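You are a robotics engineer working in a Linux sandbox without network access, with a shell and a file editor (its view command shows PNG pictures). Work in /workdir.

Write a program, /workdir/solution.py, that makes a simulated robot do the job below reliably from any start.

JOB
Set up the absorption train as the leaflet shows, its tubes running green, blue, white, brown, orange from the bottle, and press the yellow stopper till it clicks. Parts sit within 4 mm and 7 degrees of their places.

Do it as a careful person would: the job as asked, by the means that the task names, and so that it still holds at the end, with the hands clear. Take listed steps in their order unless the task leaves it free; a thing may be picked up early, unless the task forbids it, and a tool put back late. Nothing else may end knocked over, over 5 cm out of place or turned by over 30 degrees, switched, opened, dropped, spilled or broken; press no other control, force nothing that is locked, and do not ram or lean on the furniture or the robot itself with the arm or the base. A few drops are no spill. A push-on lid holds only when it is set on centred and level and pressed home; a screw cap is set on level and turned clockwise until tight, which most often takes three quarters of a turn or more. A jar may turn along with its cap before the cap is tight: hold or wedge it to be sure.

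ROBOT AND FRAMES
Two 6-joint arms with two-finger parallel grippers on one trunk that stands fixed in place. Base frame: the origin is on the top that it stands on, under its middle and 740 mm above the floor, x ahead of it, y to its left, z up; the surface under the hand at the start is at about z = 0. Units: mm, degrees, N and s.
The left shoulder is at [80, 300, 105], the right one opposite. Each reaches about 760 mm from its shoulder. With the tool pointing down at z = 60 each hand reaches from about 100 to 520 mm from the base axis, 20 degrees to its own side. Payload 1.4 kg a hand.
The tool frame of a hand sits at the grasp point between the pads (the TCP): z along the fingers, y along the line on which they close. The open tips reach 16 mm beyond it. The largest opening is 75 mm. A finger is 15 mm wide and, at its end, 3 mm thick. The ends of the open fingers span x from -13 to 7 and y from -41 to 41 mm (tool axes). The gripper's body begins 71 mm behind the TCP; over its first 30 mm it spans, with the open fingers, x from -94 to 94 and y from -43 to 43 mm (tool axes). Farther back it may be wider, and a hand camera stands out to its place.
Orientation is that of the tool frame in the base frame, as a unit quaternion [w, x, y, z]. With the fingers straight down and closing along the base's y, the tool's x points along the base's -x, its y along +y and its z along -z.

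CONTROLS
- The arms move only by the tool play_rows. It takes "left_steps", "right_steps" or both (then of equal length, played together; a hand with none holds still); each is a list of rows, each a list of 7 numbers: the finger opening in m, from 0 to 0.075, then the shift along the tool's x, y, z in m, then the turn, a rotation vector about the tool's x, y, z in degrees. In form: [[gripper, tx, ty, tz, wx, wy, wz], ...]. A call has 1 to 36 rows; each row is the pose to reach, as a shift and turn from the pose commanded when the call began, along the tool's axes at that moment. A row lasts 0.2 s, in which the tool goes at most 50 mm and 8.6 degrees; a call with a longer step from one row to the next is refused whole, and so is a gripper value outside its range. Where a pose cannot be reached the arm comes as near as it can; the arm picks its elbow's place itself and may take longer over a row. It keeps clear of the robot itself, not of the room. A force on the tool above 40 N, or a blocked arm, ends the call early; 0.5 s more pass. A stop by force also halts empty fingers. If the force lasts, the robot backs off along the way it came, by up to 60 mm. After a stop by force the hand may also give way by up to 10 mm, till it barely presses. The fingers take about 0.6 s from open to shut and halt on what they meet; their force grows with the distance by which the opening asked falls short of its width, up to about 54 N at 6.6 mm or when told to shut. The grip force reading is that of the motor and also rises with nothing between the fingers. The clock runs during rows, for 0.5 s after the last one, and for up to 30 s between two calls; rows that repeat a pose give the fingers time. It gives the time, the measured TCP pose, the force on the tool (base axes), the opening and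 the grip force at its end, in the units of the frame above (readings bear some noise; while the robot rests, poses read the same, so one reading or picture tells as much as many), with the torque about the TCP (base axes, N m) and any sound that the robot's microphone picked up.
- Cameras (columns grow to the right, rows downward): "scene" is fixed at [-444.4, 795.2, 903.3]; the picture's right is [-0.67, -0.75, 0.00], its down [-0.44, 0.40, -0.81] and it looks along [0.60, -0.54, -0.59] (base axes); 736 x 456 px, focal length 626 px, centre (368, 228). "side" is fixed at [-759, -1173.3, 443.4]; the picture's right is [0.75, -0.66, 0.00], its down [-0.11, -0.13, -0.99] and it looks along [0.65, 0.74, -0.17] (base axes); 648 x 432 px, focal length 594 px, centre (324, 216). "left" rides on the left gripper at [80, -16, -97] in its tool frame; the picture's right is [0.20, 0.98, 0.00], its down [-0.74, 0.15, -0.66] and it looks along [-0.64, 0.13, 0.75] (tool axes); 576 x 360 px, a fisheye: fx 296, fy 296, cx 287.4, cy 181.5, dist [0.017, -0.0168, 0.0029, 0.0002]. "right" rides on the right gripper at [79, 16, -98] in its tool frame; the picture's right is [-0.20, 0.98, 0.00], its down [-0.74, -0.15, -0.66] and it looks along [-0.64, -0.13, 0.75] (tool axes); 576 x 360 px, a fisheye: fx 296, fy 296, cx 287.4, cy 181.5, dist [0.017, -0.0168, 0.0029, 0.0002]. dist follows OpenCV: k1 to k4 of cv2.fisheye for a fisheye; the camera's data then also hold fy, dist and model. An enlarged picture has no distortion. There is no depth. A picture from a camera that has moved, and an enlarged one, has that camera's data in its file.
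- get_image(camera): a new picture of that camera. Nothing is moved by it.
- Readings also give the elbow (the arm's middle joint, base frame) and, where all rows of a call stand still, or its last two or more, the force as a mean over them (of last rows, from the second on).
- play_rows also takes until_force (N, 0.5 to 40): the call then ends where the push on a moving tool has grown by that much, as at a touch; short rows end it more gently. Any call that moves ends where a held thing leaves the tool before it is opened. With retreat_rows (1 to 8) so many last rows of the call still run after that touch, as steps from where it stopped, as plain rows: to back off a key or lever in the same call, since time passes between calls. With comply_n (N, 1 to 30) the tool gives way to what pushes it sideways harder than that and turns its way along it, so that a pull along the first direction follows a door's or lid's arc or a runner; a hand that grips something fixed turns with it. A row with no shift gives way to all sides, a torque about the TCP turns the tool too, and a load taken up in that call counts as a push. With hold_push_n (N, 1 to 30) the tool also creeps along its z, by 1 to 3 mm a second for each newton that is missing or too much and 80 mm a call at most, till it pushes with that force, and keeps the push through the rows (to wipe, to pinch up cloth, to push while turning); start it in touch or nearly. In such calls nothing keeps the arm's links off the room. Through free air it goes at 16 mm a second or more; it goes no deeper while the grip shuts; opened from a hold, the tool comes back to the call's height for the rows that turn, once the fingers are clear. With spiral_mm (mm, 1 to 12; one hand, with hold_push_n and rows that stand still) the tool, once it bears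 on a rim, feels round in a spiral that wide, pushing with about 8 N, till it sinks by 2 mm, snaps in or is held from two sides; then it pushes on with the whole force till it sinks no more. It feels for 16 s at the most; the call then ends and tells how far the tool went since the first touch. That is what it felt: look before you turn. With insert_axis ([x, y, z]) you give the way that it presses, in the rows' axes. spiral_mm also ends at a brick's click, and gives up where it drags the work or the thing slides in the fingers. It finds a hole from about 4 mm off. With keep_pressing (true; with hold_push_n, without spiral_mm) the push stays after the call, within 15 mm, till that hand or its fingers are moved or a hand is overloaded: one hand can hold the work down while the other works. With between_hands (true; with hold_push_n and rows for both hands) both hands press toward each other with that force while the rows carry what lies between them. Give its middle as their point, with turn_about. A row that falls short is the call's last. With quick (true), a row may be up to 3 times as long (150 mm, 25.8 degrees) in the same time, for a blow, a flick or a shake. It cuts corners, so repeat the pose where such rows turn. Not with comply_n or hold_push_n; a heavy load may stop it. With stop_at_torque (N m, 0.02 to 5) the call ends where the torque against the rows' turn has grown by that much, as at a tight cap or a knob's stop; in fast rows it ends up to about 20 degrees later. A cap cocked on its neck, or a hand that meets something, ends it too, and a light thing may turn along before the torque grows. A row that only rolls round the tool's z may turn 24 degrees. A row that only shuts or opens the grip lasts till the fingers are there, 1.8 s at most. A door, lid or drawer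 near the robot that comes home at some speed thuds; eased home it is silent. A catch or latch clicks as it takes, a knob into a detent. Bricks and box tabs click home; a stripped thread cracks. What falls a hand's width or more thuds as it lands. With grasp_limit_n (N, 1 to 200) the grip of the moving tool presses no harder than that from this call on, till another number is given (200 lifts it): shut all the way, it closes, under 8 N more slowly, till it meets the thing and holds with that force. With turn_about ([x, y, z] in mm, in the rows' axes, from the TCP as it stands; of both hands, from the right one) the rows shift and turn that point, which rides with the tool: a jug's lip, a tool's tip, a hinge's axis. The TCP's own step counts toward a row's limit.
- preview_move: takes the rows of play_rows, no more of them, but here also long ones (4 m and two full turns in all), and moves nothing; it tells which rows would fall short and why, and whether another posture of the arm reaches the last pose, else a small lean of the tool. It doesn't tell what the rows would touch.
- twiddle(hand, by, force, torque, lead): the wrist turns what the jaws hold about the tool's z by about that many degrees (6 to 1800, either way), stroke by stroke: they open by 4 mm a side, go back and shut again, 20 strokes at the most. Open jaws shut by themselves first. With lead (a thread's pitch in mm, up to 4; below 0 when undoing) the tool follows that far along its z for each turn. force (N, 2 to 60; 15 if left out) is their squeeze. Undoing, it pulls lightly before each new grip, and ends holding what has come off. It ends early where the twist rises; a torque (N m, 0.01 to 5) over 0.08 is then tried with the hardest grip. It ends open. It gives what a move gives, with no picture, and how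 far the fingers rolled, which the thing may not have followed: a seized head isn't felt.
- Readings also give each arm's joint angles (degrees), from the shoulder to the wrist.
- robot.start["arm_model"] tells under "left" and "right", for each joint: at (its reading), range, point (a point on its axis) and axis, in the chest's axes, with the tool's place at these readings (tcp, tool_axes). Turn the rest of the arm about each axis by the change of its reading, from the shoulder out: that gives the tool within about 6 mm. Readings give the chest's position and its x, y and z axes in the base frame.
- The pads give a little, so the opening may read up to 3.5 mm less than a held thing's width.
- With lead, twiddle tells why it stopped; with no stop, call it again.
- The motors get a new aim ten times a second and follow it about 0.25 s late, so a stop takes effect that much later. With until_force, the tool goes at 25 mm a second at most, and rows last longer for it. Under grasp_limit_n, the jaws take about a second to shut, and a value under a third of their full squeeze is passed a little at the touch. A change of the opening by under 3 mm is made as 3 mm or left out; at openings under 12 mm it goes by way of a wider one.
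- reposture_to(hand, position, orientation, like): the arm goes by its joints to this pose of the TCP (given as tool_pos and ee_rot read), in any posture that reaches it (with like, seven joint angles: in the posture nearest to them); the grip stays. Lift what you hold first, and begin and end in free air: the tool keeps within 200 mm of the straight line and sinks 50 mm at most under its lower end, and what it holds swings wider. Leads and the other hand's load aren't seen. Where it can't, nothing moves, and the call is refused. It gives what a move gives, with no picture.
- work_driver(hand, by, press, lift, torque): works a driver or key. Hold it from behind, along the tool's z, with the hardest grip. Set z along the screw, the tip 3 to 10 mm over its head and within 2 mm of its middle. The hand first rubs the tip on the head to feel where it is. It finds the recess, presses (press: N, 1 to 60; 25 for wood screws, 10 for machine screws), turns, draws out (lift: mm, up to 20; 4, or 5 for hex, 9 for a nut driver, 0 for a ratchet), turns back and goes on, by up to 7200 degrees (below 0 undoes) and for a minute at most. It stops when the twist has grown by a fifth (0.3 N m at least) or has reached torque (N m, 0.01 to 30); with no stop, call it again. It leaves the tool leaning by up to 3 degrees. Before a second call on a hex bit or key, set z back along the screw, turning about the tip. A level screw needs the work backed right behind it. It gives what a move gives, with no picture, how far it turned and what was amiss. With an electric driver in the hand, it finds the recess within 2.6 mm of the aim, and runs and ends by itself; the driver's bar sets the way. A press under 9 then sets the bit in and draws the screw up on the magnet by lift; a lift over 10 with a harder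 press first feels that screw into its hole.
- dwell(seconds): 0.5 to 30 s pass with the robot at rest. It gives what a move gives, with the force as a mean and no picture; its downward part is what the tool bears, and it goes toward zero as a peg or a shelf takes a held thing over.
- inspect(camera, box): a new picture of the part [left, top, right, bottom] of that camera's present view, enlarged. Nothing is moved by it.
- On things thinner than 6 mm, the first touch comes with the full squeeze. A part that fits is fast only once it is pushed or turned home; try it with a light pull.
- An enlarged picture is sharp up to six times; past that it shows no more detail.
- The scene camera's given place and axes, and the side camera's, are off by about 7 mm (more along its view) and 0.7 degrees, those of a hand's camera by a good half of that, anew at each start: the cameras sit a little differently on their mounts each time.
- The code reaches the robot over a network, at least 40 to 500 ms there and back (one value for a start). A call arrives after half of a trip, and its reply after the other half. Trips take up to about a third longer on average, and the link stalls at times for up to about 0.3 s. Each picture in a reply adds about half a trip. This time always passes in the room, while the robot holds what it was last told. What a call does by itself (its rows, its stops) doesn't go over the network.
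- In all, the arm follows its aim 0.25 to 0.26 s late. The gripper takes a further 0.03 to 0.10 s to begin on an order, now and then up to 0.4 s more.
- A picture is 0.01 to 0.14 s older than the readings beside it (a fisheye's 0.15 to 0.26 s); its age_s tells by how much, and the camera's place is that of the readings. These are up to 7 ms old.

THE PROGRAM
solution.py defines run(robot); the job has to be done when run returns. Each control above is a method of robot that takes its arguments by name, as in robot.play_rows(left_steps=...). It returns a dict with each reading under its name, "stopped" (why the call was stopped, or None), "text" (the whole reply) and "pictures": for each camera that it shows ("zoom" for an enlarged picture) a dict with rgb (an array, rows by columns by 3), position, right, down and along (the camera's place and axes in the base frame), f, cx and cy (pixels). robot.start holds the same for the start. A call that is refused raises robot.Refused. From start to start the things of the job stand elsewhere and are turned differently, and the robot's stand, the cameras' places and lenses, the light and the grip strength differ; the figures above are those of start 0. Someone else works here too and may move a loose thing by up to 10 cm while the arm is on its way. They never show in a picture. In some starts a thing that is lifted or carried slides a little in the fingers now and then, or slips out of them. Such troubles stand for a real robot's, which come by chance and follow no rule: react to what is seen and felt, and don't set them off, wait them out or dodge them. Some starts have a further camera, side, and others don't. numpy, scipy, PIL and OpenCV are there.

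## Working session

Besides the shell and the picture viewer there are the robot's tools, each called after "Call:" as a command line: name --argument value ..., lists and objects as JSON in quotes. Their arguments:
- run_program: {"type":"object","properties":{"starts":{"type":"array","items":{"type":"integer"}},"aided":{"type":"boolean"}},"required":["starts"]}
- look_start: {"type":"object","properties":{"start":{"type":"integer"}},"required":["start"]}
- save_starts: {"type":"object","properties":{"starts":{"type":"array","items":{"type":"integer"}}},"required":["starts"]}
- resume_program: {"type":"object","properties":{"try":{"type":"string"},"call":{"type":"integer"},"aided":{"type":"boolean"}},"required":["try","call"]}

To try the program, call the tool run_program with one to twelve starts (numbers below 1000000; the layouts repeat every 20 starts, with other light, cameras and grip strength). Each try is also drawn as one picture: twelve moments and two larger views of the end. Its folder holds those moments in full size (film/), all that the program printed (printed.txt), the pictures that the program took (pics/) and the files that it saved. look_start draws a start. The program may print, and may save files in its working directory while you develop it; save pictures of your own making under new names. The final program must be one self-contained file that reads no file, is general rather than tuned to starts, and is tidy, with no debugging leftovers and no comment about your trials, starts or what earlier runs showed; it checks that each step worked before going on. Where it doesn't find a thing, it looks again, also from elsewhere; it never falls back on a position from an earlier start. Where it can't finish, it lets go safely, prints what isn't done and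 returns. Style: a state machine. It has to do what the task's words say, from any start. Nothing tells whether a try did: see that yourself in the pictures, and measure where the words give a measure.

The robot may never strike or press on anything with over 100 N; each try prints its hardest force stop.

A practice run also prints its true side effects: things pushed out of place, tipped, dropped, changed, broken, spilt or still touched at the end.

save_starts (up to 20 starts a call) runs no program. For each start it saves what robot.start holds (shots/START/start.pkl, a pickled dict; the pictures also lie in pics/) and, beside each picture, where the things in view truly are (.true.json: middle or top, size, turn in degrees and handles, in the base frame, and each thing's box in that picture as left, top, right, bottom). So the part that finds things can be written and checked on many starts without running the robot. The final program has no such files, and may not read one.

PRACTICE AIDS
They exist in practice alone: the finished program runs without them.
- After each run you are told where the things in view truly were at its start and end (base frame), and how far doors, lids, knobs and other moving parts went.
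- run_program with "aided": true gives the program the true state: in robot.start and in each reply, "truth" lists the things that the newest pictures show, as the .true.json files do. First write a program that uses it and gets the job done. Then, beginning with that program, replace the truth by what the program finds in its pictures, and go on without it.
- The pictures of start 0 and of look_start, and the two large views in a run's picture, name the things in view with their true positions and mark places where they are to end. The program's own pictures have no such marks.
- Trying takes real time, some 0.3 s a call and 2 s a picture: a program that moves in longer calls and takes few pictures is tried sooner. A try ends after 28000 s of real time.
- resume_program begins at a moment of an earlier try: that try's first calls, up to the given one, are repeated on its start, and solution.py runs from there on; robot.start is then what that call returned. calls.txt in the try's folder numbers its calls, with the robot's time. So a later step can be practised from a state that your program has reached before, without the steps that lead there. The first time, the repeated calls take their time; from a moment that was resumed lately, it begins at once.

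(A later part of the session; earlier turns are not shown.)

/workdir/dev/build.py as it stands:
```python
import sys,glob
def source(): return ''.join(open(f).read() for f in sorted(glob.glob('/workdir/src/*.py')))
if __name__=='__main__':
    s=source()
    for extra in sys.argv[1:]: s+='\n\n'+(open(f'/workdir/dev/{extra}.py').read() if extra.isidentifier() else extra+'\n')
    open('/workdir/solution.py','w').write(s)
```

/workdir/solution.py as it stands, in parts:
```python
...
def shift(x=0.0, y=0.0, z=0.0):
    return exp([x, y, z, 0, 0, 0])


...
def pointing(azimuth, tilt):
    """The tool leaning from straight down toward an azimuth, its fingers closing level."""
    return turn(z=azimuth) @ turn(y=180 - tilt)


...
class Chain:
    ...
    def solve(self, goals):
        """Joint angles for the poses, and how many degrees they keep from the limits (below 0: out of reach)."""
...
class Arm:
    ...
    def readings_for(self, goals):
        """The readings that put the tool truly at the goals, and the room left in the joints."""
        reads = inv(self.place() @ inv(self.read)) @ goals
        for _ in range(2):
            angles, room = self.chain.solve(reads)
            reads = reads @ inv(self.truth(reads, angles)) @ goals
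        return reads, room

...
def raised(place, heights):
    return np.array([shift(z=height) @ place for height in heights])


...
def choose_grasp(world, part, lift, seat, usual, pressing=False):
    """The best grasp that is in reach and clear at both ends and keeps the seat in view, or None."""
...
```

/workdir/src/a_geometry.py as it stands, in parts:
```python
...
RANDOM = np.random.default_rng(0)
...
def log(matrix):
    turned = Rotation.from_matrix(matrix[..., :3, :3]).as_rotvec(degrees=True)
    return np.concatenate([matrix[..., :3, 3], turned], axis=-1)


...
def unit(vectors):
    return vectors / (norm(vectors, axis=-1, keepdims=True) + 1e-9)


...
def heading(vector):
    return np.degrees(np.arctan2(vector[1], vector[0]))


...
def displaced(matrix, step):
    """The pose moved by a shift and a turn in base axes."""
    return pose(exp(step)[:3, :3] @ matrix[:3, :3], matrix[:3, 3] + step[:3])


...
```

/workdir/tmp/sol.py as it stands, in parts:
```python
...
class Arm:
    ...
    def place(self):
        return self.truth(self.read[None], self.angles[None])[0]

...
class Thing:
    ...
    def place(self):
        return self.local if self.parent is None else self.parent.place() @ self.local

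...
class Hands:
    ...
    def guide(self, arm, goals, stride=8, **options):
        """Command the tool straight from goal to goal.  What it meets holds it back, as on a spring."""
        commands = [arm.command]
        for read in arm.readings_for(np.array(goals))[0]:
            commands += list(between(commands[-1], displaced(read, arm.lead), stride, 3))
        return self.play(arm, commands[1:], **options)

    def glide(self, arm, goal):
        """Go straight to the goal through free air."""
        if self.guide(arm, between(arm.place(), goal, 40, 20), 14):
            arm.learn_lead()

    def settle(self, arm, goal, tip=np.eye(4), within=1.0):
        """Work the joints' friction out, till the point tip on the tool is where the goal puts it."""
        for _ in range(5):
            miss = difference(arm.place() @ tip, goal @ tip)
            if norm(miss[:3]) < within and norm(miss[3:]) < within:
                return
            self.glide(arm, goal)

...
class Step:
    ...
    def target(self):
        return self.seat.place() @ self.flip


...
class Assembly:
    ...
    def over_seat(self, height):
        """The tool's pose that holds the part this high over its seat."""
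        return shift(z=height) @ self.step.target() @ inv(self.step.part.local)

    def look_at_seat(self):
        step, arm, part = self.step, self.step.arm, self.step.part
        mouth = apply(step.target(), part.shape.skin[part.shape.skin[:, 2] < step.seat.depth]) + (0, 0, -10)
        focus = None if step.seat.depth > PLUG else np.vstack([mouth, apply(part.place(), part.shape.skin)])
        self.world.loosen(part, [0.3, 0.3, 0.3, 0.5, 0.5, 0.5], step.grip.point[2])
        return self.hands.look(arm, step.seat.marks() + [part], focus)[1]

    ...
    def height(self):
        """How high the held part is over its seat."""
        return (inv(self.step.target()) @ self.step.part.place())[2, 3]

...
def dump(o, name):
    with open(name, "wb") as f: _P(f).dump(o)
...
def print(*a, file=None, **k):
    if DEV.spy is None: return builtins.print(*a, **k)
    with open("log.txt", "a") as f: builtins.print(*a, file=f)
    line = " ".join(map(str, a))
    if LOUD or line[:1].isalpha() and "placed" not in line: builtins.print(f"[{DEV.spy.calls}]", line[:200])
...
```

Call:
resume_program --try "022_start1" --call 43 --aided true

```text
start 1: the program ran to its end; ended at 162 s after 66 calls; force stops 0; side effects: at bottle is still touched; picture: runs/023_start1/film.png
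truly, at the start (base frame, mm): absorption rack middle [318.0, 67.0, 41.0], turned -94.0 degrees; two-necked bottle middle [283.0, 376.0, 64.0], turned -89.0 degrees; green absorption tube middle [404.0, 332.0, 63.0], turned -89.0 degrees; blue absorption tube middle [403.0, 470.0, 63.0], turned -89.0 degrees; white absorption tube middle [405.0, 286.0, 63.0], turned -89.0 degrees; brown absorption tube middle [403.0, 423.0, 63.0], turned -89.0 degrees; orange absorption tube middle [404.0, 378.0, 63.0], turned -89.0 degrees; glass bridge middle [264.0, -199.0, 30.0], turned -88.0 degrees; glass bridge middle [268.0, -315.0, 30.0], turned -88.0 degrees; glass bridge middle [324.0, -198.0, 30.0], turned -88.0 degrees; glass bridge middle [328.0, -313.0, 30.0], turned -88.0 degrees; glass bridge middle [384.0, -196.0, 30.0], turned -88.0 degrees; guard tube middle [447.0, -302.0, 49.0], turned -88.0 degrees; dropping funnel middle [444.0, -202.0, 57.0], turned -88.0 degrees; funnel stopper middle [388.0, -312.0, 21.0], turned 92.0 degrees; bridge tray middle [351.0, -255.0, 9.0], turned -88.0 degrees
truly, at the end (base frame, mm): absorption rack middle [318.0, 67.0, 41.0], turned -94.0 degrees; two-necked bottle middle [326.0, 191.0, 111.0], turned -94.0 degrees; green absorption tube middle [404.0, 332.0, 63.0], turned -89.0 degrees; blue absorption tube middle [403.0, 470.0, 63.0], turned -89.0 degrees; white absorption tube middle [405.0, 286.0, 63.0], turned -89.0 degrees; brown absorption tube middle [403.0, 423.0, 63.0], turned -89.0 degrees; orange absorption tube middle [404.0, 378.0, 63.0], turned -89.0 degrees; glass bridge middle [264.0, -199.0, 30.0], turned -88.0 degrees; glass bridge middle [268.0, -315.0, 30.0], turned -88.0 degrees; glass bridge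 middle [324.0, -198.0, 30.0], turned -88.0 degrees; glass bridge middle [328.0, -313.0, 30.0], turned -88.0 degrees; glass bridge middle [384.0, -196.0, 30.0], turned -88.0 degrees; guard tube middle [447.0, -302.0, 49.0], turned -88.0 degrees; dropping funnel middle [444.0, -202.0, 57.0], turned -88.0 degrees; funnel stopper middle [388.0, -312.0, 21.0], turned 92.0 degrees; absorption tube tray middle [353.0, 377.0, 27.0], turned -89.0 degrees
0 0 [-0.52  1.18 39.8   0.76  0.36 -0.04] [-0.62  1.03 32.97  1.1   0.24 -0.03] [-0.59  1.26 33.7   1.13  0.25 -0.06] 5.0 [[326.0, 191.0, 111.0], -94.0]
0 0 [-0.53  1.05 38.59  0.79  0.35  0.07] [-0.68  1.33 33.4   1.36  0.12  0.07] [-0.56  1.27 33.65  1.34  0.16 -0.01] 5.3 [[326.0, 192.0, 110.0], -93.0]
1 0 [-0.41  0.91 39.21  1.34  0.18 -0.23] [-0.06  1.16 33.17  2.04  0.04 -0.09] [-0.47  1.26 33.43  2.08 -0.04 -0.06] 6.1 [[325.0, 192.0, 110.0], -93.0]
-1 0 [-1.05  0.98 38.74 -0.05  0.16  0.04] [-1.09  0.32 26.27 -0.17  0.27  0.05] [-0.86  0.23 25.94 -0.25  0.38 -0.11] -1.0 [[327.0, 192.0, 103.0], -94.0]
0 1 [-0.08 -0.13 37.49 -0.09  0.82 -0.03] [-0.08  0.32 26.8   0.25  0.69  0.09] [-0.61  0.52 27.23  0.29  0.66  0.2 ] 0.4 [[326.0, 191.0, 104.0], -93.0]
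0 -1 [-0.41  1.14 38.1   0.34 -0.59 -0.03] [-0.09  1.1  34.11  0.71 -0.82 -0.04] [ 0.12  0.86 34.07  0.72 -0.81 -0.08] 5.4 [[326.0, 192.0, 111.0], -94.0]
1 1 [ 0.3   0.75 39.44  1.48  0.82  0.  ] [-0.56  1.02 27.29  1.35  0.92  0.02] [-0.62  1.02 27.33  1.34  0.91 -0.  ] -0.3 [[326.0, 191.0, 104.0], -93.0]
-1 -1 [-0.26  0.63 39.19 -0.23 -0.81  0.49] [-0.05  0.73 33.78 -0.24 -0.9   0.36] [-0.1   0.62 33.69 -0.26 -0.78  0.27] 6.9 [[327.0, 192.0, 111.0], -93.0]
1 -1 [ 0.36  0.7  36.97  0.91 -0.99  0.06] [ 0.62  1.03 34.17  1.75 -1.25  0.18] [ 0.14  1.3  34.48  1.84 -1.28  0.14] 6.7 [[325.0, 192.0, 111.0], -93.0]
-1 1 [-0.14  0.3  39.27 -0.48  0.82 -0.04] [-0.95  0.37 25.75 -0.73  0.92 -0.02] [-0.79  0.39 25.9  -0.71  0.94  0.04] -0.5 [[327.0, 191.0, 103.0], -93.0]
0 0 [-0.57  0.39 37.91  0.2   0.59  0.03] [-0.78  0.82 25.95  0.43  0.48  0.02] [-0.64  0.67 25.78  0.39  0.56 -0.07] -0.1 [[326.0, 191.0, 103.0], -93.0]
2 0 [-0.35  1.44 38.14  2.15  0.21 -0.04] [-0.52  1.76 32.71  2.74 -0.04 -0.04] [-0.52  1.86 33.01  2.79 -0.08 -0.03] 4.1 [[325.0, 192.0, 110.0], -93.0]
-2 0 [-0.48  0.26 39.19 -0.98  0.43  0.26] [-0.74  0.15 33.01 -0.88  0.2   0.14] [-0.62  0.06 33.39 -0.88  0.16  0.16] 6.4 [[327.0, 192.0, 110.0], -93.0]
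0 2 [-0.71  0.04 36.84 -0.13  1.94 -0.07] [-0.82  0.45 33.85  0.57  1.83 -0.07] [-1.07  0.49 33.84  0.62  1.77  0.04] 4.8 [[326.0, 191.0, 110.0], -93.0]
0 -2 [ 0.43  0.93 37.4   0.27 -1.74  0.12] [ 1.06  0.42 33.32  0.61 -1.84  0.01] [ 0.34  0.45 33.7   0.55 -1.77 -0.05] 7.5 [[326.0, 193.0, 110.0], -94.0]
0 0 [-0.12  0.67 39.19  0.48 -0.24 -0.25] [ 0.41  0.64 34.16  0.49 -0.25 -0.24] [ 0.22  0.59 34.2   0.47 -0.23 -0.15] 7.5 [[326.0, 191.0, 111.0], -94.0]
[109] real 5.50530543
```

```bash
cd /workdir && cat > dev/exp.py <<'E'
RESUME='/workdir/runs/022_start1/state043.pkl'
def experiment(a):
    H=a.hands; st=a.step; part=st.part; arm=a.arm; T=a.tipped; top=64
    def rel(): return log(inv(st.target())@part.place())
    H.guide(arm,[a.over_seat(40)],2); H.glide(arm,a.over_seat(76)); a.look_at_seat()
    for name in 'ABC':
      for side in (0,1):
        st.tries=side; out=[]
        for tw in (0,-.7,.7,-1.4,1.4,0):
            lean={'A':5,'B':4,'C':5}[name]
            H.settle(arm,T(top+4,2.8,lean,tw),part.local)
            if name=='A': H.guide(arm,[T(top-6,2.8,5,tw),T(top-7,-4,5,tw),T(top-16,-4,4,tw)],2)
            if name=='B': H.guide(arm,[T(top-5,2.8,4,tw),T(top-5,-4,4,tw),T(top-7,-4,2,tw),T(top-14,-2,1,tw)],1.5)
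            if name=='C': H.guide(arm,[T(top-5,2.8,5,tw),T(top-5,-5,5,tw),T(top-7,-6,1,tw),T(top-14,-3,1,tw)],1.5)
            out.append(f'{tw}:{a.height():.0f}')
            H.guide(arm,[T(top-4,0,1),T(top+6,0,2)],4)
        builtins.print(name,side,*out)
E
python3 dev/build.py tail exp
```

```text
(no output)
```

Call:
resume_program --try "022_start1" --call 43

```text
start 1: the program ran to its end; ended at 404 s after 139 calls; force stops 0; side effects: at bottle is still touched; picture: runs/024_start1/film.png
truly, at the start (base frame, mm): absorption rack middle [318.0, 67.0, 41.0], turned -94.0 degrees; two-necked bottle middle [283.0, 376.0, 64.0], turned -89.0 degrees; green absorption tube middle [404.0, 332.0, 63.0], turned -89.0 degrees; blue absorption tube middle [403.0, 470.0, 63.0], turned -89.0 degrees; white absorption tube middle [405.0, 286.0, 63.0], turned -89.0 degrees; brown absorption tube middle [403.0, 423.0, 63.0], turned -89.0 degrees; orange absorption tube middle [404.0, 378.0, 63.0], turned -89.0 degrees; glass bridge middle [264.0, -199.0, 30.0], turned -88.0 degrees; glass bridge middle [268.0, -315.0, 30.0], turned -88.0 degrees; glass bridge middle [324.0, -198.0, 30.0], turned -88.0 degrees; glass bridge middle [328.0, -313.0, 30.0], turned -88.0 degrees; glass bridge middle [384.0, -196.0, 30.0], turned -88.0 degrees; guard tube middle [447.0, -302.0, 49.0], turned -88.0 degrees; dropping funnel middle [444.0, -202.0, 57.0], turned -88.0 degrees; funnel stopper middle [388.0, -312.0, 21.0], turned 92.0 degrees; bridge tray middle [351.0, -255.0, 9.0], turned -88.0 degrees
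truly, at the end (base frame, mm): absorption rack middle [318.0, 67.0, 41.0], turned -94.0 degrees; two-necked bottle middle [325.0, 193.0, 147.0], turned -94.0 degrees; green absorption tube middle [404.0, 332.0, 63.0], turned -89.0 degrees; blue absorption tube middle [403.0, 470.0, 63.0], turned -89.0 degrees; white absorption tube middle [405.0, 286.0, 63.0], turned -89.0 degrees; brown absorption tube middle [403.0, 423.0, 63.0], turned -89.0 degrees; orange absorption tube middle [404.0, 378.0, 63.0], turned -89.0 degrees; glass bridge middle [264.0, -199.0, 30.0], turned -88.0 degrees; glass bridge middle [268.0, -315.0, 30.0], turned -88.0 degrees; glass bridge middle [324.0, -198.0, 30.0], turned -88.0 degrees; glass bridge middle [328.0, -313.0, 30.0], turned -88.0 degrees; glass bridge middle [384.0, -196.0, 30.0], turned -88.0 degrees; guard tube middle [447.0, -302.0, 49.0], turned -88.0 degrees; dropping funnel middle [444.0, -202.0, 57.0], turned -88.0 degrees; funnel stopper middle [388.0, -312.0, 21.0], turned 92.0 degrees; absorption tube tray middle [353.0, 377.0, 27.0], turned -89.0 degrees
A 0 0:56 -0.7:54 0.7:57 -1.4:57 1.4:62 0:56
A 1 0:56 -0.7:56 0.7:57 -1.4:59 1.4:58 0:56
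B 0 0:54 -0.7:54 0.7:53 -1.4:54 1.4:62 0:54
B 1 0:54 -0.7:53 0.7:53 -1.4:64 1.4:64 0:52
C 0 0:54 -0.7:54 0.7:55 -1.4:54 1.4:62 0:55
C 1 0:55 -0.7:56 0.7:56 -1.4:62 1.4:56 0:55
[182] real 2.194395009
```

```bash
cd /workdir && grep -rh -i "preview" runs/00*/printed.txt runs/00*/solution.py | head -8 | cut -c1-600; cat > dev/exp.py <<'E'
RESUME='/workdir/runs/022_start8/state028.pkl'
def experiment(a):
    H=a.hands; st=a.step; part=st.part; arm=a.left
    def pv(goals):
        reads=arm.readings_for(np.array(goals))[0]
        steps=log(inv(arm.command)@reads)/(1000,1000,1000,1,1,1)
        r=H.robot.preview_move(left_steps=np.c_[np.full(len(steps),0.05),steps].tolist())
        return r
    g=choose_grasp(a.world,part,st.lift,st.seat,arm)
    P=raised(part.place()@g.tool,(30,0)); builtins.print(arm.chain.solve(arm.readings_for(P)[0]))
    r=pv(P); builtins.print({k:v for k,v in r.items() if k!='pictures'})
    for tilt in (15,25,35):
      for dx in (0,15,30,45):
        P=raised(shift(dx)@part.place()@shift(z=88)@pointing(90,tilt),(30,0)); r=pv(P)
        builtins.print(tilt,dx,arm.chain.solve(arm.readings_for(P)[0])[0][0].round(),r['text'][:150].replace('\n',' '))
E
python3 dev/build.py tail exp
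```

```text
(no output)
```

Call:
resume_program --try "022_start8" --call 28

```text
start 8: the program ran to its end; ended at 84 s after 13 calls; force stops 0; side effects: none; picture: runs/025_start8/film.png
truly, at the start (base frame, mm): absorption rack middle [213.0, -35.0, 41.0], turned -86.0 degrees; two-necked bottle middle [186.0, 289.0, 64.0], turned -91.0 degrees; green absorption tube middle [305.0, 240.0, 63.0], turned -89.0 degrees; blue absorption tube middle [301.0, 378.0, 63.0], turned -88.0 degrees; white absorption tube middle [307.0, 194.0, 63.0], turned -88.0 degrees; brown absorption tube middle [303.0, 332.0, 63.0], turned -88.0 degrees; orange absorption tube middle [302.0, 286.0, 63.0], turned -88.0 degrees; glass bridge middle [170.0, -302.0, 30.0], turned -90.0 degrees; glass bridge middle [170.0, -418.0, 30.0], turned -90.0 degrees; glass bridge middle [230.0, -302.0, 30.0], turned -90.0 degrees; glass bridge middle [230.0, -418.0, 30.0], turned -90.0 degrees; glass bridge middle [290.0, -302.0, 30.0], turned -90.0 degrees; guard tube middle [350.0, -410.0, 49.0], turned -90.0 degrees; dropping funnel middle [350.0, -310.0, 57.0], turned -90.0 degrees; funnel stopper middle [290.0, -418.0, 21.0], turned 90.0 degrees; absorption tube tray middle [253.0, 285.0, 27.0], turned -88.0 degrees
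truly, at the end (base frame, mm): absorption rack middle [213.0, -35.0, 41.0], turned -86.0 degrees; two-necked bottle middle [186.0, 289.0, 64.0], turned -91.0 degrees; green absorption tube middle [305.0, 240.0, 63.0], turned -89.0 degrees; blue absorption tube middle [301.0, 378.0, 63.0], turned -88.0 degrees; white absorption tube middle [307.0, 194.0, 63.0], turned -88.0 degrees; brown absorption tube middle [303.0, 332.0, 63.0], turned -88.0 degrees; orange absorption tube middle [302.0, 286.0, 63.0], turned -88.0 degrees; glass bridge middle [170.0, -302.0, 30.0], turned -90.0 degrees; glass bridge middle [170.0, -418.0, 30.0], turned -90.0 degrees; glass bridge middle [230.0, -302.0, 30.0], turned -90.0 degrees; glass bridge middle [230.0, -418.0, 30.0], turned -90.0 degrees; glass bridge middle [290.0, -302.0, 30.0], turned -90.0 degrees; guard tube middle [350.0, -410.0, 49.0], turned -90.0 degrees; dropping funnel middle [350.0, -310.0, 57.0], turned -90.0 degrees; funnel stopper middle [290.0, -418.0, 21.0], turned 90.0 degrees; bridge tray middle [255.0, -360.0, 9.0], turned -90.0 degrees
(array([[  8.4, -51. , 135.6,  67.2,  93.2,   5.1],
       [  8.5, -53.4, 143. ,  62.1,  93.2,   5.2]]), array([20.8, 25.9]))
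{'stopped': None, 'text': "left hand would fall short: row 1, 2 (row 1: the arm would meet the robot's body; short by 21.0 mm and 3.0 degrees; no clear posture reaches the last pose from here; it does with the tool turned by [10.0, 10.0, 5.0] degrees about the base axes)", 'left hand would fall short': "row 1, 2 (row 1: the arm would meet the robot's body; short by 21.0 mm and 3.0 degrees; no clear posture reaches the last pose from here; it does with the tool turned by [10.0, 10.0, 5.0] degrees about the base axes)"}
15 0 [  5. -35. 129.  73.  90.   3.] left hand would fall short: row 2 (row 2: the arm would meet the robot's body; short by 9.0 mm and 0.0 degrees; no clear posture reaches the last pose
15 15 [  5. -32. 127.  71.  90.   2.] every row is in reach
15 30 [  4. -29. 126.  69.  90.   2.] every row is in reach
15 45 [  4. -25. 124.  68.  90.   1.] every row is in reach
25 0 [  7. -46. 133.  69.  92.   4.] left hand would fall short: row 2 (row 2: the arm would meet the robot's body; short by 27.0 mm and 0.0 degrees; no clear posture reaches the last pos
25 15 [  6. -42. 132.  66.  91.   3.] left hand would fall short: row 2 (row 2: the arm would meet the robot's body; short by 22.0 mm and 0.0 degrees; no clear posture reaches the last pos
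25 30 [  5. -39. 131.  64.  91.   2.] left hand would fall short: row 2 (row 2: the arm would meet the robot's body; short by 15.0 mm and 0.0 degrees; no clear posture reaches the last pos
25 45 [  4. -35. 130.  61.  91.   2.] every row is in reach
35 0 [ 10. -56. 138.  65.  95.   6.] left hand would fall short: row 1, 2 (row 1: the arm would meet the robot's body; short by 44.0 mm and 7.0 degrees; no clear posture reaches the last 
35 15 [  8. -53. 138.  62.  94.   5.] left hand would fall short: row 1, 2 (row 1: the arm would meet the robot's body; short by 37.0 mm and 6.0 degrees; no clear posture reaches the last 
35 30 [  7. -49. 137.  59.  93.   3.] left hand would fall short: row 1, 2 (row 1: the arm would meet the robot's body; short by 22.0 mm and 3.0 degrees; no clear posture reaches the last 
35 45 [  6. -46. 137.  56.  92.   2.] left hand would fall short: row 2 (row 2: the arm would meet the robot's body; short by 30.0 mm and 0.0 degrees; no clear posture reaches the last pos
[41] real 1.73094418
```

```bash
cd /workdir && cat > dev/exp.py <<'E'
RESUME='/workdir/runs/022_start8/state028.pkl'
def experiment(a):
    H=a.hands; arm=a.left; data=[]
    while len(data)<420:
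        k=len(data)
        if k<270: r,ph=RANDOM.uniform(90,230),RANDOM.uniform(-60,60); p=np.r_[60+r*np.cos(np.radians(ph)),300+r*np.sin(np.radians(ph)),RANDOM.uniform(30,220)]
        else: p=RANDOM.uniform((130,-150,100),(260,150,280))
        out=heading(p-arm.chain.foot)
        P=shift(*p)@pointing(out+RANDOM.normal()*40,RANDOM.uniform(0,60))
        q,room=arm.chain.solve(P[None])
        if room[0]<2: continue
        mid=displaced(P,np.r_[60*unit(p-arm.chain.foot)[:2],0,0,0,0])
        steps=log(inv(arm.command)@np.array([mid,P]))/(1000,1000,1000,1,1,1)
        r=H.robot.preview_move(left_steps=np.c_[np.full(2,0.04),steps].tolist())
        data.append((P,q[0],r['text']))
    pickle.dump(data,open('pv.pkl','wb'))
    import collections,re
    builtins.print(collections.Counter(re.sub(r'[-\d.]+','#',d[2])[:130] for d in data).most_common(8))
E
python3 dev/build.py tail exp
```

```text
(no output)
```

Call:
resume_program --try "022_start8" --call 28

```text
start 8: the program ran to its end; ended at 180 s after 420 calls; force stops 0; side effects: none; picture: runs/026_start8/film.png
truly, at the start (base frame, mm): absorption rack middle [213.0, -35.0, 41.0], turned -86.0 degrees; two-necked bottle middle [186.0, 289.0, 64.0], turned -91.0 degrees; green absorption tube middle [305.0, 240.0, 63.0], turned -89.0 degrees; blue absorption tube middle [301.0, 378.0, 63.0], turned -88.0 degrees; white absorption tube middle [307.0, 194.0, 63.0], turned -88.0 degrees; brown absorption tube middle [303.0, 332.0, 63.0], turned -88.0 degrees; orange absorption tube middle [302.0, 286.0, 63.0], turned -88.0 degrees; glass bridge middle [170.0, -302.0, 30.0], turned -90.0 degrees; glass bridge middle [170.0, -418.0, 30.0], turned -90.0 degrees; glass bridge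 middle [230.0, -302.0, 30.0], turned -90.0 degrees; glass bridge middle [230.0, -418.0, 30.0], turned -90.0 degrees; glass bridge middle [290.0, -302.0, 30.0], turned -90.0 degrees; guard tube middle [350.0, -410.0, 49.0], turned -90.0 degrees; dropping funnel middle [350.0, -310.0, 57.0], turned -90.0 degrees; funnel stopper middle [290.0, -418.0, 21.0], turned 90.0 degrees; absorption tube tray middle [253.0, 285.0, 27.0], turned -88.0 degrees
truly, at the end (base frame, mm): absorption rack middle [213.0, -35.0, 41.0], turned -86.0 degrees; two-necked bottle middle [186.0, 289.0, 64.0], turned -91.0 degrees; green absorption tube middle [305.0, 240.0, 63.0], turned -89.0 degrees; blue absorption tube middle [301.0, 378.0, 63.0], turned -88.0 degrees; white absorption tube middle [307.0, 194.0, 63.0], turned -88.0 degrees; brown absorption tube middle [303.0, 332.0, 63.0], turned -88.0 degrees; orange absorption tube middle [302.0, 286.0, 63.0], turned -88.0 degrees; glass bridge middle [170.0, -302.0, 30.0], turned -90.0 degrees; glass bridge middle [170.0, -418.0, 30.0], turned -90.0 degrees; glass bridge middle [230.0, -302.0, 30.0], turned -90.0 degrees; glass bridge middle [230.0, -418.0, 30.0], turned -90.0 degrees; glass bridge middle [290.0, -302.0, 30.0], turned -90.0 degrees; guard tube middle [350.0, -410.0, 49.0], turned -90.0 degrees; dropping funnel middle [350.0, -310.0, 57.0], turned -90.0 degrees; funnel stopper middle [290.0, -418.0, 21.0], turned 90.0 degrees; bridge tray middle [255.0, -360.0, 9.0], turned -90.0 degrees
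[('every row is in reach', 353), ("left hand would fall short: row # (row #: the arm would meet the robot's body; short by # mm and # degrees; no clear posture reach", 28), ("left hand would fall short: row #, # (row #: the arm would meet the robot's body; short by # mm and # degrees; no clear posture re", 24), ('left hand would fall short: row # (row #: joint # at its end (# is at the shoulder); short by # mm and # degrees; another posture ', 9), ('left hand would fall short: row #, # (row #: joint # at its end (# is at the shoulder); short by # mm and # degrees; another postu', 5), ("left hand would fall short: row # (row #: the arm can't take that pose from this posture; short by # mm and # degrees; another pos", 1)]
[448] real 2.055671369
```

```bash
cd /workdir; ls; wc -l src/*.py dev/*.py; cat src/a_geometry.py src/b_shapes.py
```

```text
dev
pics
runs
shots
solution.py
src
start0
tmp
  100 src/a_geometry.py
  227 src/b_shapes.py
  146 src/c_vision.py
  127 src/d_arm.py
  156 src/e_world.py
  183 src/f_planning.py
  105 src/g_motion.py
  330 src/h_task.py
   32 dev/base.py
    6 dev/build.py
   36 dev/dry.py
   18 dev/exp.py
   38 dev/kin.py
   16 dev/lay.py
   49 dev/load.py
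   14 dev/m.py
   12 dev/mont.py
   28 dev/replay.py
    4 dev/sub.py
  111 dev/tail.py
  125 dev/vis.py
 1863 total
"""Set up the absorption train as the leaflet shows.

The arms' readings are some millimetres and degrees off, so all fine work is
done by sight.  Edge models of the kit are fitted to the hand cameras'
pictures, and one Kalman filter holds the places of all things together with
the errors of both arms.  A state machine takes the parts one by one:
look, grasp, carry, align, insert, release, check.

Units are mm, degrees and N.  Poses are 4 x 4 matrices.
"""
import contextlib
import enum
import functools
import itertools

import cv2
import numpy as np
from numpy.linalg import inv, norm
from scipy.linalg import block_diag
from scipy.spatial import ConvexHull, cKDTree
from scipy.spatial.transform import Rotation

RANDOM = np.random.default_rng(0)
UP = np.array([0.0, 0.0, 1.0])


# ----------------------------------------------------------------- geometry

def pose(rotation, position):
    matrix = np.eye(4)
    matrix[:3, :3] = Rotation.from_matrix(rotation).as_matrix()
    matrix[:3, 3] = position
    return matrix


def exp(steps):
    """Pose (or poses) from a shift and a rotation vector."""
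    steps = np.asarray(steps, float)
    matrix = np.zeros(steps.shape[:-1] + (4, 4))
    matrix[..., :3, :3] = Rotation.from_rotvec(steps[..., 3:], degrees=True).as_matrix()
    matrix[..., :3, 3] = steps[..., :3]
    matrix[..., 3, 3] = 1
    return matrix


def log(matrix):
    turned = Rotation.from_matrix(matrix[..., :3, :3]).as_rotvec(degrees=True)
    return np.concatenate([matrix[..., :3, 3], turned], axis=-1)


def shift(x=0.0, y=0.0, z=0.0):
    return exp([x, y, z, 0, 0, 0])


def turn(x=0.0, y=0.0, z=0.0):
    return exp([0, 0, 0, x, y, z])


def rotate(matrix, vectors):
    return vectors @ np.swapaxes(matrix[..., :3, :3], -1, -2)


def apply(matrix, points):
    return rotate(matrix, points) + matrix[..., None, :3, 3]


def unit(vectors):
    return vectors / (norm(vectors, axis=-1, keepdims=True) + 1e-9)


def angle(a, b):
    return np.degrees(np.arccos(np.clip(unit(a) @ unit(b), -1, 1)))


def heading(vector):
    return np.degrees(np.arctan2(vector[1], vector[0]))


def difference(a, b):
    """Shift and turn, in base axes, that take the pose a to the pose b."""
    return np.r_[b[:3, 3] - a[:3, 3], log(b @ inv(a))[3:]]


def displaced(matrix, step):
    """The pose moved by a shift and a turn in base axes."""
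    return pose(exp(step)[:3, :3] @ matrix[:3, :3], matrix[:3, 3] + step[:3])


def between(a, b, stride, swing):
    """Evenly spaced poses on the straight way from a to b, without a."""
    step = log(inv(a) @ b)
    count = int(max(norm(step[:3]) / stride, norm(step[3:]) / swing)) + 1
    return a @ exp(np.arange(1, count + 1)[:, None] / count * step)


def pointing(azimuth, tilt):
    """The tool leaning from straight down toward an azimuth, its fingers closing level."""
    return turn(z=azimuth) @ turn(y=180 - tilt)


# ------------------------------------------------------- models of the things

# What grows across an edge toward its inner side, as weights of red, green and blue.
ANY = (0.0, 0.0, 0.0)
LIGHT = (0.58, 0.58, 0.58)
DARK = (-0.58, -0.58, -0.58)
RED = (0.8, -0.5, -0.3)
YELLOW = (0.45, 0.35, -0.8)

ROUND = 32
PITCH = 50.0            # from slot to slot in the rack, and from plug to plug on a bridge
NECK = 19.0             # from the middle of a tube or the bottle to either socket
HEIGHT = 120.0          # of a tube and of the bottle
PLUG = 12.0             # how far a plug goes into a socket
RACK_FLOOR, RACK_TOP = 17.0, 81.0
RACK_LEDGE = 30.0       # height of the lower guide plate over the floor of the rack
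TRAY_FLOOR, STAND_TOP, CUP_TOP = 4.0, 53.5, 17.0
STAND_SLOTS = [shift(46.0 * i, 0, TRAY_FLOOR) for i in range(-2, 3)]
BRIDGE_CUPS = [(58, -85), (58, -25), (-58, -85), (-58, -25), (-58, 35)]
GUARD_CUP, FUNNEL_CUP, STOPPER_CUP = (50, 95), (-50, 95), (58, 35)


def circle(radius, z, x=0.0, y=0.0):
    around = np.arange(ROUND) * 2 * np.pi / ROUND
    return np.c_[x + radius * np.cos(around), y + radius * np.sin(around), np.full(ROUND, z)]


def rectangle(length, width, z, x=0.0, y=0.0):
    corners = np.array([(-1, -1, 0), (1, -1, 0), (1, 1, 0), (-1, 1, 0)])
    return corners * (length / 2, width / 2, 0) + (x, y, z)


class Piece:
    """A convex solid.  With a cue its outline is an edge to look for, except between seam points."""

    def __init__(self, points, cue=None, seams=None, hides=True):
        self.points = np.asarray(points, float)
        self.cue, self.hides = cue, hides
        self.seams = np.zeros(len(self.points), int) if seams is None else seams
        self.centre = (self.points.max(0) + self.points.min(0)) / 2
        self.radius = norm(self.points - self.centre, axis=1).max()
        self.planes = np.unique(ConvexHull(self.points).equations.round(3), axis=0)

    def outline(self, eye):
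        """The outline seen from the eye, counter-clockwise, as starts and ends of segments."""
        along = unit(self.centre - eye)
        right = unit(np.cross(along, (0.013, 0.021, 1)))
        seen = (self.points - eye) @ np.c_[right, np.cross(right, along), along]
        if seen[:, 2].min() < 5:
            return np.zeros((0, 3)), np.zeros((0, 3))
        first = cv2.convexHull(np.float32(1000 * seen[:, :2] / seen[:, 2:]), returnPoints=False)[:, 0]
        second = np.roll(first, -1)
        real = (self.seams[first] == 0) | (self.seams[first] != self.seams[second])
        return self.points[first[real]], self.points[second[real]]

    def blocks(self, eye, points):
        """For each point, whether the piece lies between it and the eye."""
        height = self.planes[:, :3] @ eye + self.planes[:, 3] + 0.1
        rate = (points - eye) @ self.planes[:, :3].T
        crossing = -height / np.where(np.abs(rate) < 1e-9, 1e-9, rate)
        enters = np.where(rate < 0, crossing, 0).max(1)
        leaves = np.where(rate >= 0, crossing, 1).min(1)
        return enters < np.minimum(leaves, 0.997)


def lathe(profile, cue=None, x=0.0, y=0.0, place=np.eye(4), seams=(), hides=True):
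    """A convex turned solid from (height, radius) pairs; seams are rings that show no edge."""
    points = np.vstack([circle(radius, z, x, y) for z, radius in profile])
    marks = np.repeat([i + 1 if i in seams else 0 for i in range(len(profile))], ROUND)
    return Piece(apply(place, points), cue, marks, hides)


def block(length, width, low, high, cue=None, x=0.0, y=0.0, corner=0.0, bevel=0.0, hides=True):
    """A box with rounded upright corners and bevelled top and bottom."""
    layers = [(low, bevel), (low + 0.3 * bevel, 0.3 * bevel), (low + bevel, 0),
              (high - bevel, 0), (high - 0.3 * bevel, 0.3 * bevel), (high, bevel)]
    points = [circle(corner - inset, z, cx, cy)[::2] for z, inset in layers
              for cx, cy, _ in rectangle(length - 2 * corner, width - 2 * corner, 0, x, y)]
    points = np.unique(np.vstack(points).round(3), axis=0)
    return Piece(points[ConvexHull(points).vertices], cue, hides=hides)


def cover(pieces, gap):
    """Points that cover the surfaces of the pieces, about a gap apart."""
    found = []
    for piece in pieces:
        for corners in piece.points[ConvexHull(piece.points).simplices]:
            n = int(1.5 * norm(corners - np.roll(corners, 1, 0), axis=1).max() / gap) + 1
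            i, j = np.triu_indices(n + 1)
            found.append(np.c_[i, j - i, n - j] / n @ corners)
    found = np.vstack(found)
    found = found[np.argsort(-norm(found - found.mean(0), axis=1))]
    return found[np.unique(np.floor(found / gap) @ (1, 1e3, 1e6), return_index=True)[1]]


class Shape:
    """Convex pieces, and closed level lines (with their cues) that show from above."""

    def __init__(self, pieces, lines=()):
        self.pieces, self.lines = list(pieces), list(lines)

    def __add__(self, other):
        return Shape(self.pieces + other.pieces, self.lines + other.lines)

    def edges(self, eye, spacing):
        """Rows of point, direction and cue along the edges, an angle of spacing (rad) apart."""
        runs = [(*piece.outline(eye), piece.cue) for piece in self.pieces if piece.cue]
        runs += [(line, np.roll(line, -1, 0), cue) for line, cue in self.lines if eye[2] > line[0, 2] + 8]
        rows = [np.zeros((0, 9))]
        for start, end, cue in runs:
            reach = np.r_[0, np.cumsum(norm(unit(end - eye) - unit(start - eye), axis=1))]
            marks = np.arange(spacing / 2, reach[-1], spacing)
            i = np.searchsorted(reach, marks) - 1
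            share = (marks - reach[i]) / (reach[i + 1] - reach[i])
            step = end[i] - start[i]
            rows.append(np.c_[start[i] + share[:, None] * step, unit(step), np.tile(cue, (len(i), 1))])
        return np.vstack(rows)

    def skin(self):
        return cover(self.pieces, 5)


def socket(top, y=0.0):
    return Shape([lathe([(top - 14, 10.5), (top, 10.5)], ANY, y=y, seams=[1])],
                 [(circle(10.5, top, y=y), LIGHT), (circle(8.3, top, y=y), DARK)])


def plug(cue, x=0.0):
    return Shape([lathe([(0, 5.45), (3, 6.65), (PLUG, 6.65)], cue, x, seams=[2]),
                  lathe([(PLUG, 9.45), (21.15, 9.45), (22, 8.6)], cue, x)])


def tube_shape():
    limbs = [lathe([(27, 8), (106, 8)], ANY, y=y, seams=[0, 1]) for y in (-NECK, NECK)]
    bend = Piece([point for a in range(0, 181, 30)
                  for point in apply(shift(z=27) @ turn(x=-a), circle(8, 0, y=NECK)[::4])])
    return Shape(limbs + [bend]) + socket(HEIGHT, -NECK) + socket(HEIGHT, NECK)


def bottle_shape():
    body = block(40.3, 62.4, 0, 86.5, ANY, corner=5.3, bevel=3.3, hides=False)
    filling = block(34, 56, 2.5, 18.6, LIGHT, corner=4, bevel=3)
    necks = [lathe([(92, 8.6), (106, 8.6)], ANY, y=y, seams=[0, 1], hides=False) for y in (-NECK, NECK)]
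    return Shape([body, filling] + necks) + socket(HEIGHT, -NECK) + socket(HEIGHT, NECK)


def bridge_shape():
    sleeve = lathe([(-15, 6.45), (15, 6.45)], RED, place=shift(z=44.1) @ turn(y=90))
    legs = [Piece(np.vstack([circle(4, 34, x), circle(4, 40, x), circle(4, 48, 0.7 * x)]))
            for x in (-PITCH / 2, PITCH / 2)]
    legs += [lathe([(22, 4), (34, 4)], ANY, x, seams=[0, 1]) for x in (-PITCH / 2, PITCH / 2)]
    return Shape([sleeve] + legs) + plug(RED, -PITCH / 2) + plug(RED, PITCH / 2)


def funnel_shape():
    bulb = lathe([(40, 4), (62, 17), (78.7, 17), (88, 10.7)], ANY, seams=[0, 3])
    cock = lathe([(-13.3, 4.1), (13.3, 4.1)], ANY, place=shift(z=33) @ turn(y=90))
    return Shape([bulb, cock, lathe([(22, 4), (40, 4)])]) + plug(DARK) + socket(104)


def guard_shape():
    return Shape([lathe([(22, 5.6), (30, 8.8), (70, 8.8), (76, 4.1)], ANY, seams=[0]),
                  lathe([(76, 3.4), (88, 3.4)], ANY, seams=[0])]) + plug(DARK)


def stopper_shape():
    return Shape([lathe([(22, 8), (30.2, 8), (31, 7.2)], ANY, seams=[0])]) + plug(ANY)


def rack_shape():
    holes = [rectangle(41.2, 63.4, RACK_TOP, -2.5 * PITCH)]
    holes += [rectangle(17, 55, RACK_TOP, (i - 1.5) * PITCH) for i in range(5)]
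    return Shape([block(315.8, 79.8, RACK_FLOOR, RACK_TOP), block(324, 100, 0, 15, DARK, corner=2, bevel=1.5)],
                 [(hole, DARK) for hole in holes] + [(rectangle(315.8, 79.8, RACK_TOP), LIGHT)])


def stand_shape():
    holes = [(rectangle(18.3, 56.5, STAND_TOP, slot[0, 3]), ANY) for slot in STAND_SLOTS]
    return Shape([block(225, 80, TRAY_FLOOR, STAND_TOP),
                  block(250.4, 260.6, 0, 9, DARK, y=-50, corner=12, bevel=2, hides=False)],
                 holes + [(rectangle(225.4, 80.4, STAND_TOP), ANY)])


def tray_shape():
    spots = [(x + side * PITCH / 2, y) for x, y in BRIDGE_CUPS for side in (-1, 1)]
    spots += [GUARD_CUP, FUNNEL_CUP, STOPPER_CUP]
    cups = [lathe([(TRAY_FLOOR, 11), (CUP_TOP, 11)], DARK, x, y, seams=[1]) for x, y in spots]
    return Shape(cups + [block(250, 260, 0, 9, DARK, corner=12, bevel=2, hides=False)])


TUBE, BOTTLE, BRIDGE = tube_shape(), bottle_shape(), bridge_shape()
FUNNEL, GUARD, STOPPER = funnel_shape(), guard_shape(), stopper_shape()
RACK, STAND, TRAY = rack_shape(), stand_shape(), tray_shape()
SOFT = (TUBE, BRIDGE)   # these are gripped by their rubber, and look a few per cent thinner while held

# A finger as (x, thickness, z) in tool axes, from its tip back.
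FINGER = [[(6, 2.8, 15), (-6.1, 2.8, 15), (6.1, 6.3, -5), (-23, 6.3, -5)],
          [(6.1, 6.3, -5), (-23, 6.3, -5), (9, 24, -62), (-62, 10, -62)]]
HAND_BODY = [block(70, 96, -95, -71, x=-10), lathe([(-200, 33), (-92, 33)]), block(80, 70, -215, -135, x=-45)]



class Fingers(Shape):
    """A hand at a given opening.  The fingertips' edges tie its camera to the tool."""

    def __init__(self, opening):
        self.half = opening / 2
        super().__init__(Piece([(x, side * (self.half + y), z) for x, thick, z in part for y in (0, thick)])
                         for part in FINGER for side in (-1, 1))

    def edges(self, eye, spacing):
        corners = np.array([(6.1, 6.3, -5), (6, 2.8, 15), (6, 0, 15), (-6.1, 0, 15), (-31.7, 0.7, -15)])
        rows = []
        for side in (-1, 1):
            line = (corners + (0, self.half, 0)) * (1, side, 1)
            for start, end, count in zip(line, line[1:], (12, 3, 6, 16)):
                points = start + (np.arange(count)[:, None] + 0.5) / count * (end - start)
                rows.append(np.c_[points, np.tile(np.r_[side * unit(end - start), DARK], (count, 1))])
        return np.vstack(rows)


FINGER_SKIN, BODY_SKIN = cover(Fingers(0).pieces[1::2], 5), cover(HAND_BODY, 14)
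CAMERA_SKIN = cover([lathe([(-22, 14), (3, 14)])], 7)
TRUNK_SKIN = cover([lathe([(0, 50), (500, 35)])] + [lathe([(0, 50), (110, 50)], x=60, y=y) for y in (-300, 300)], 10)
```

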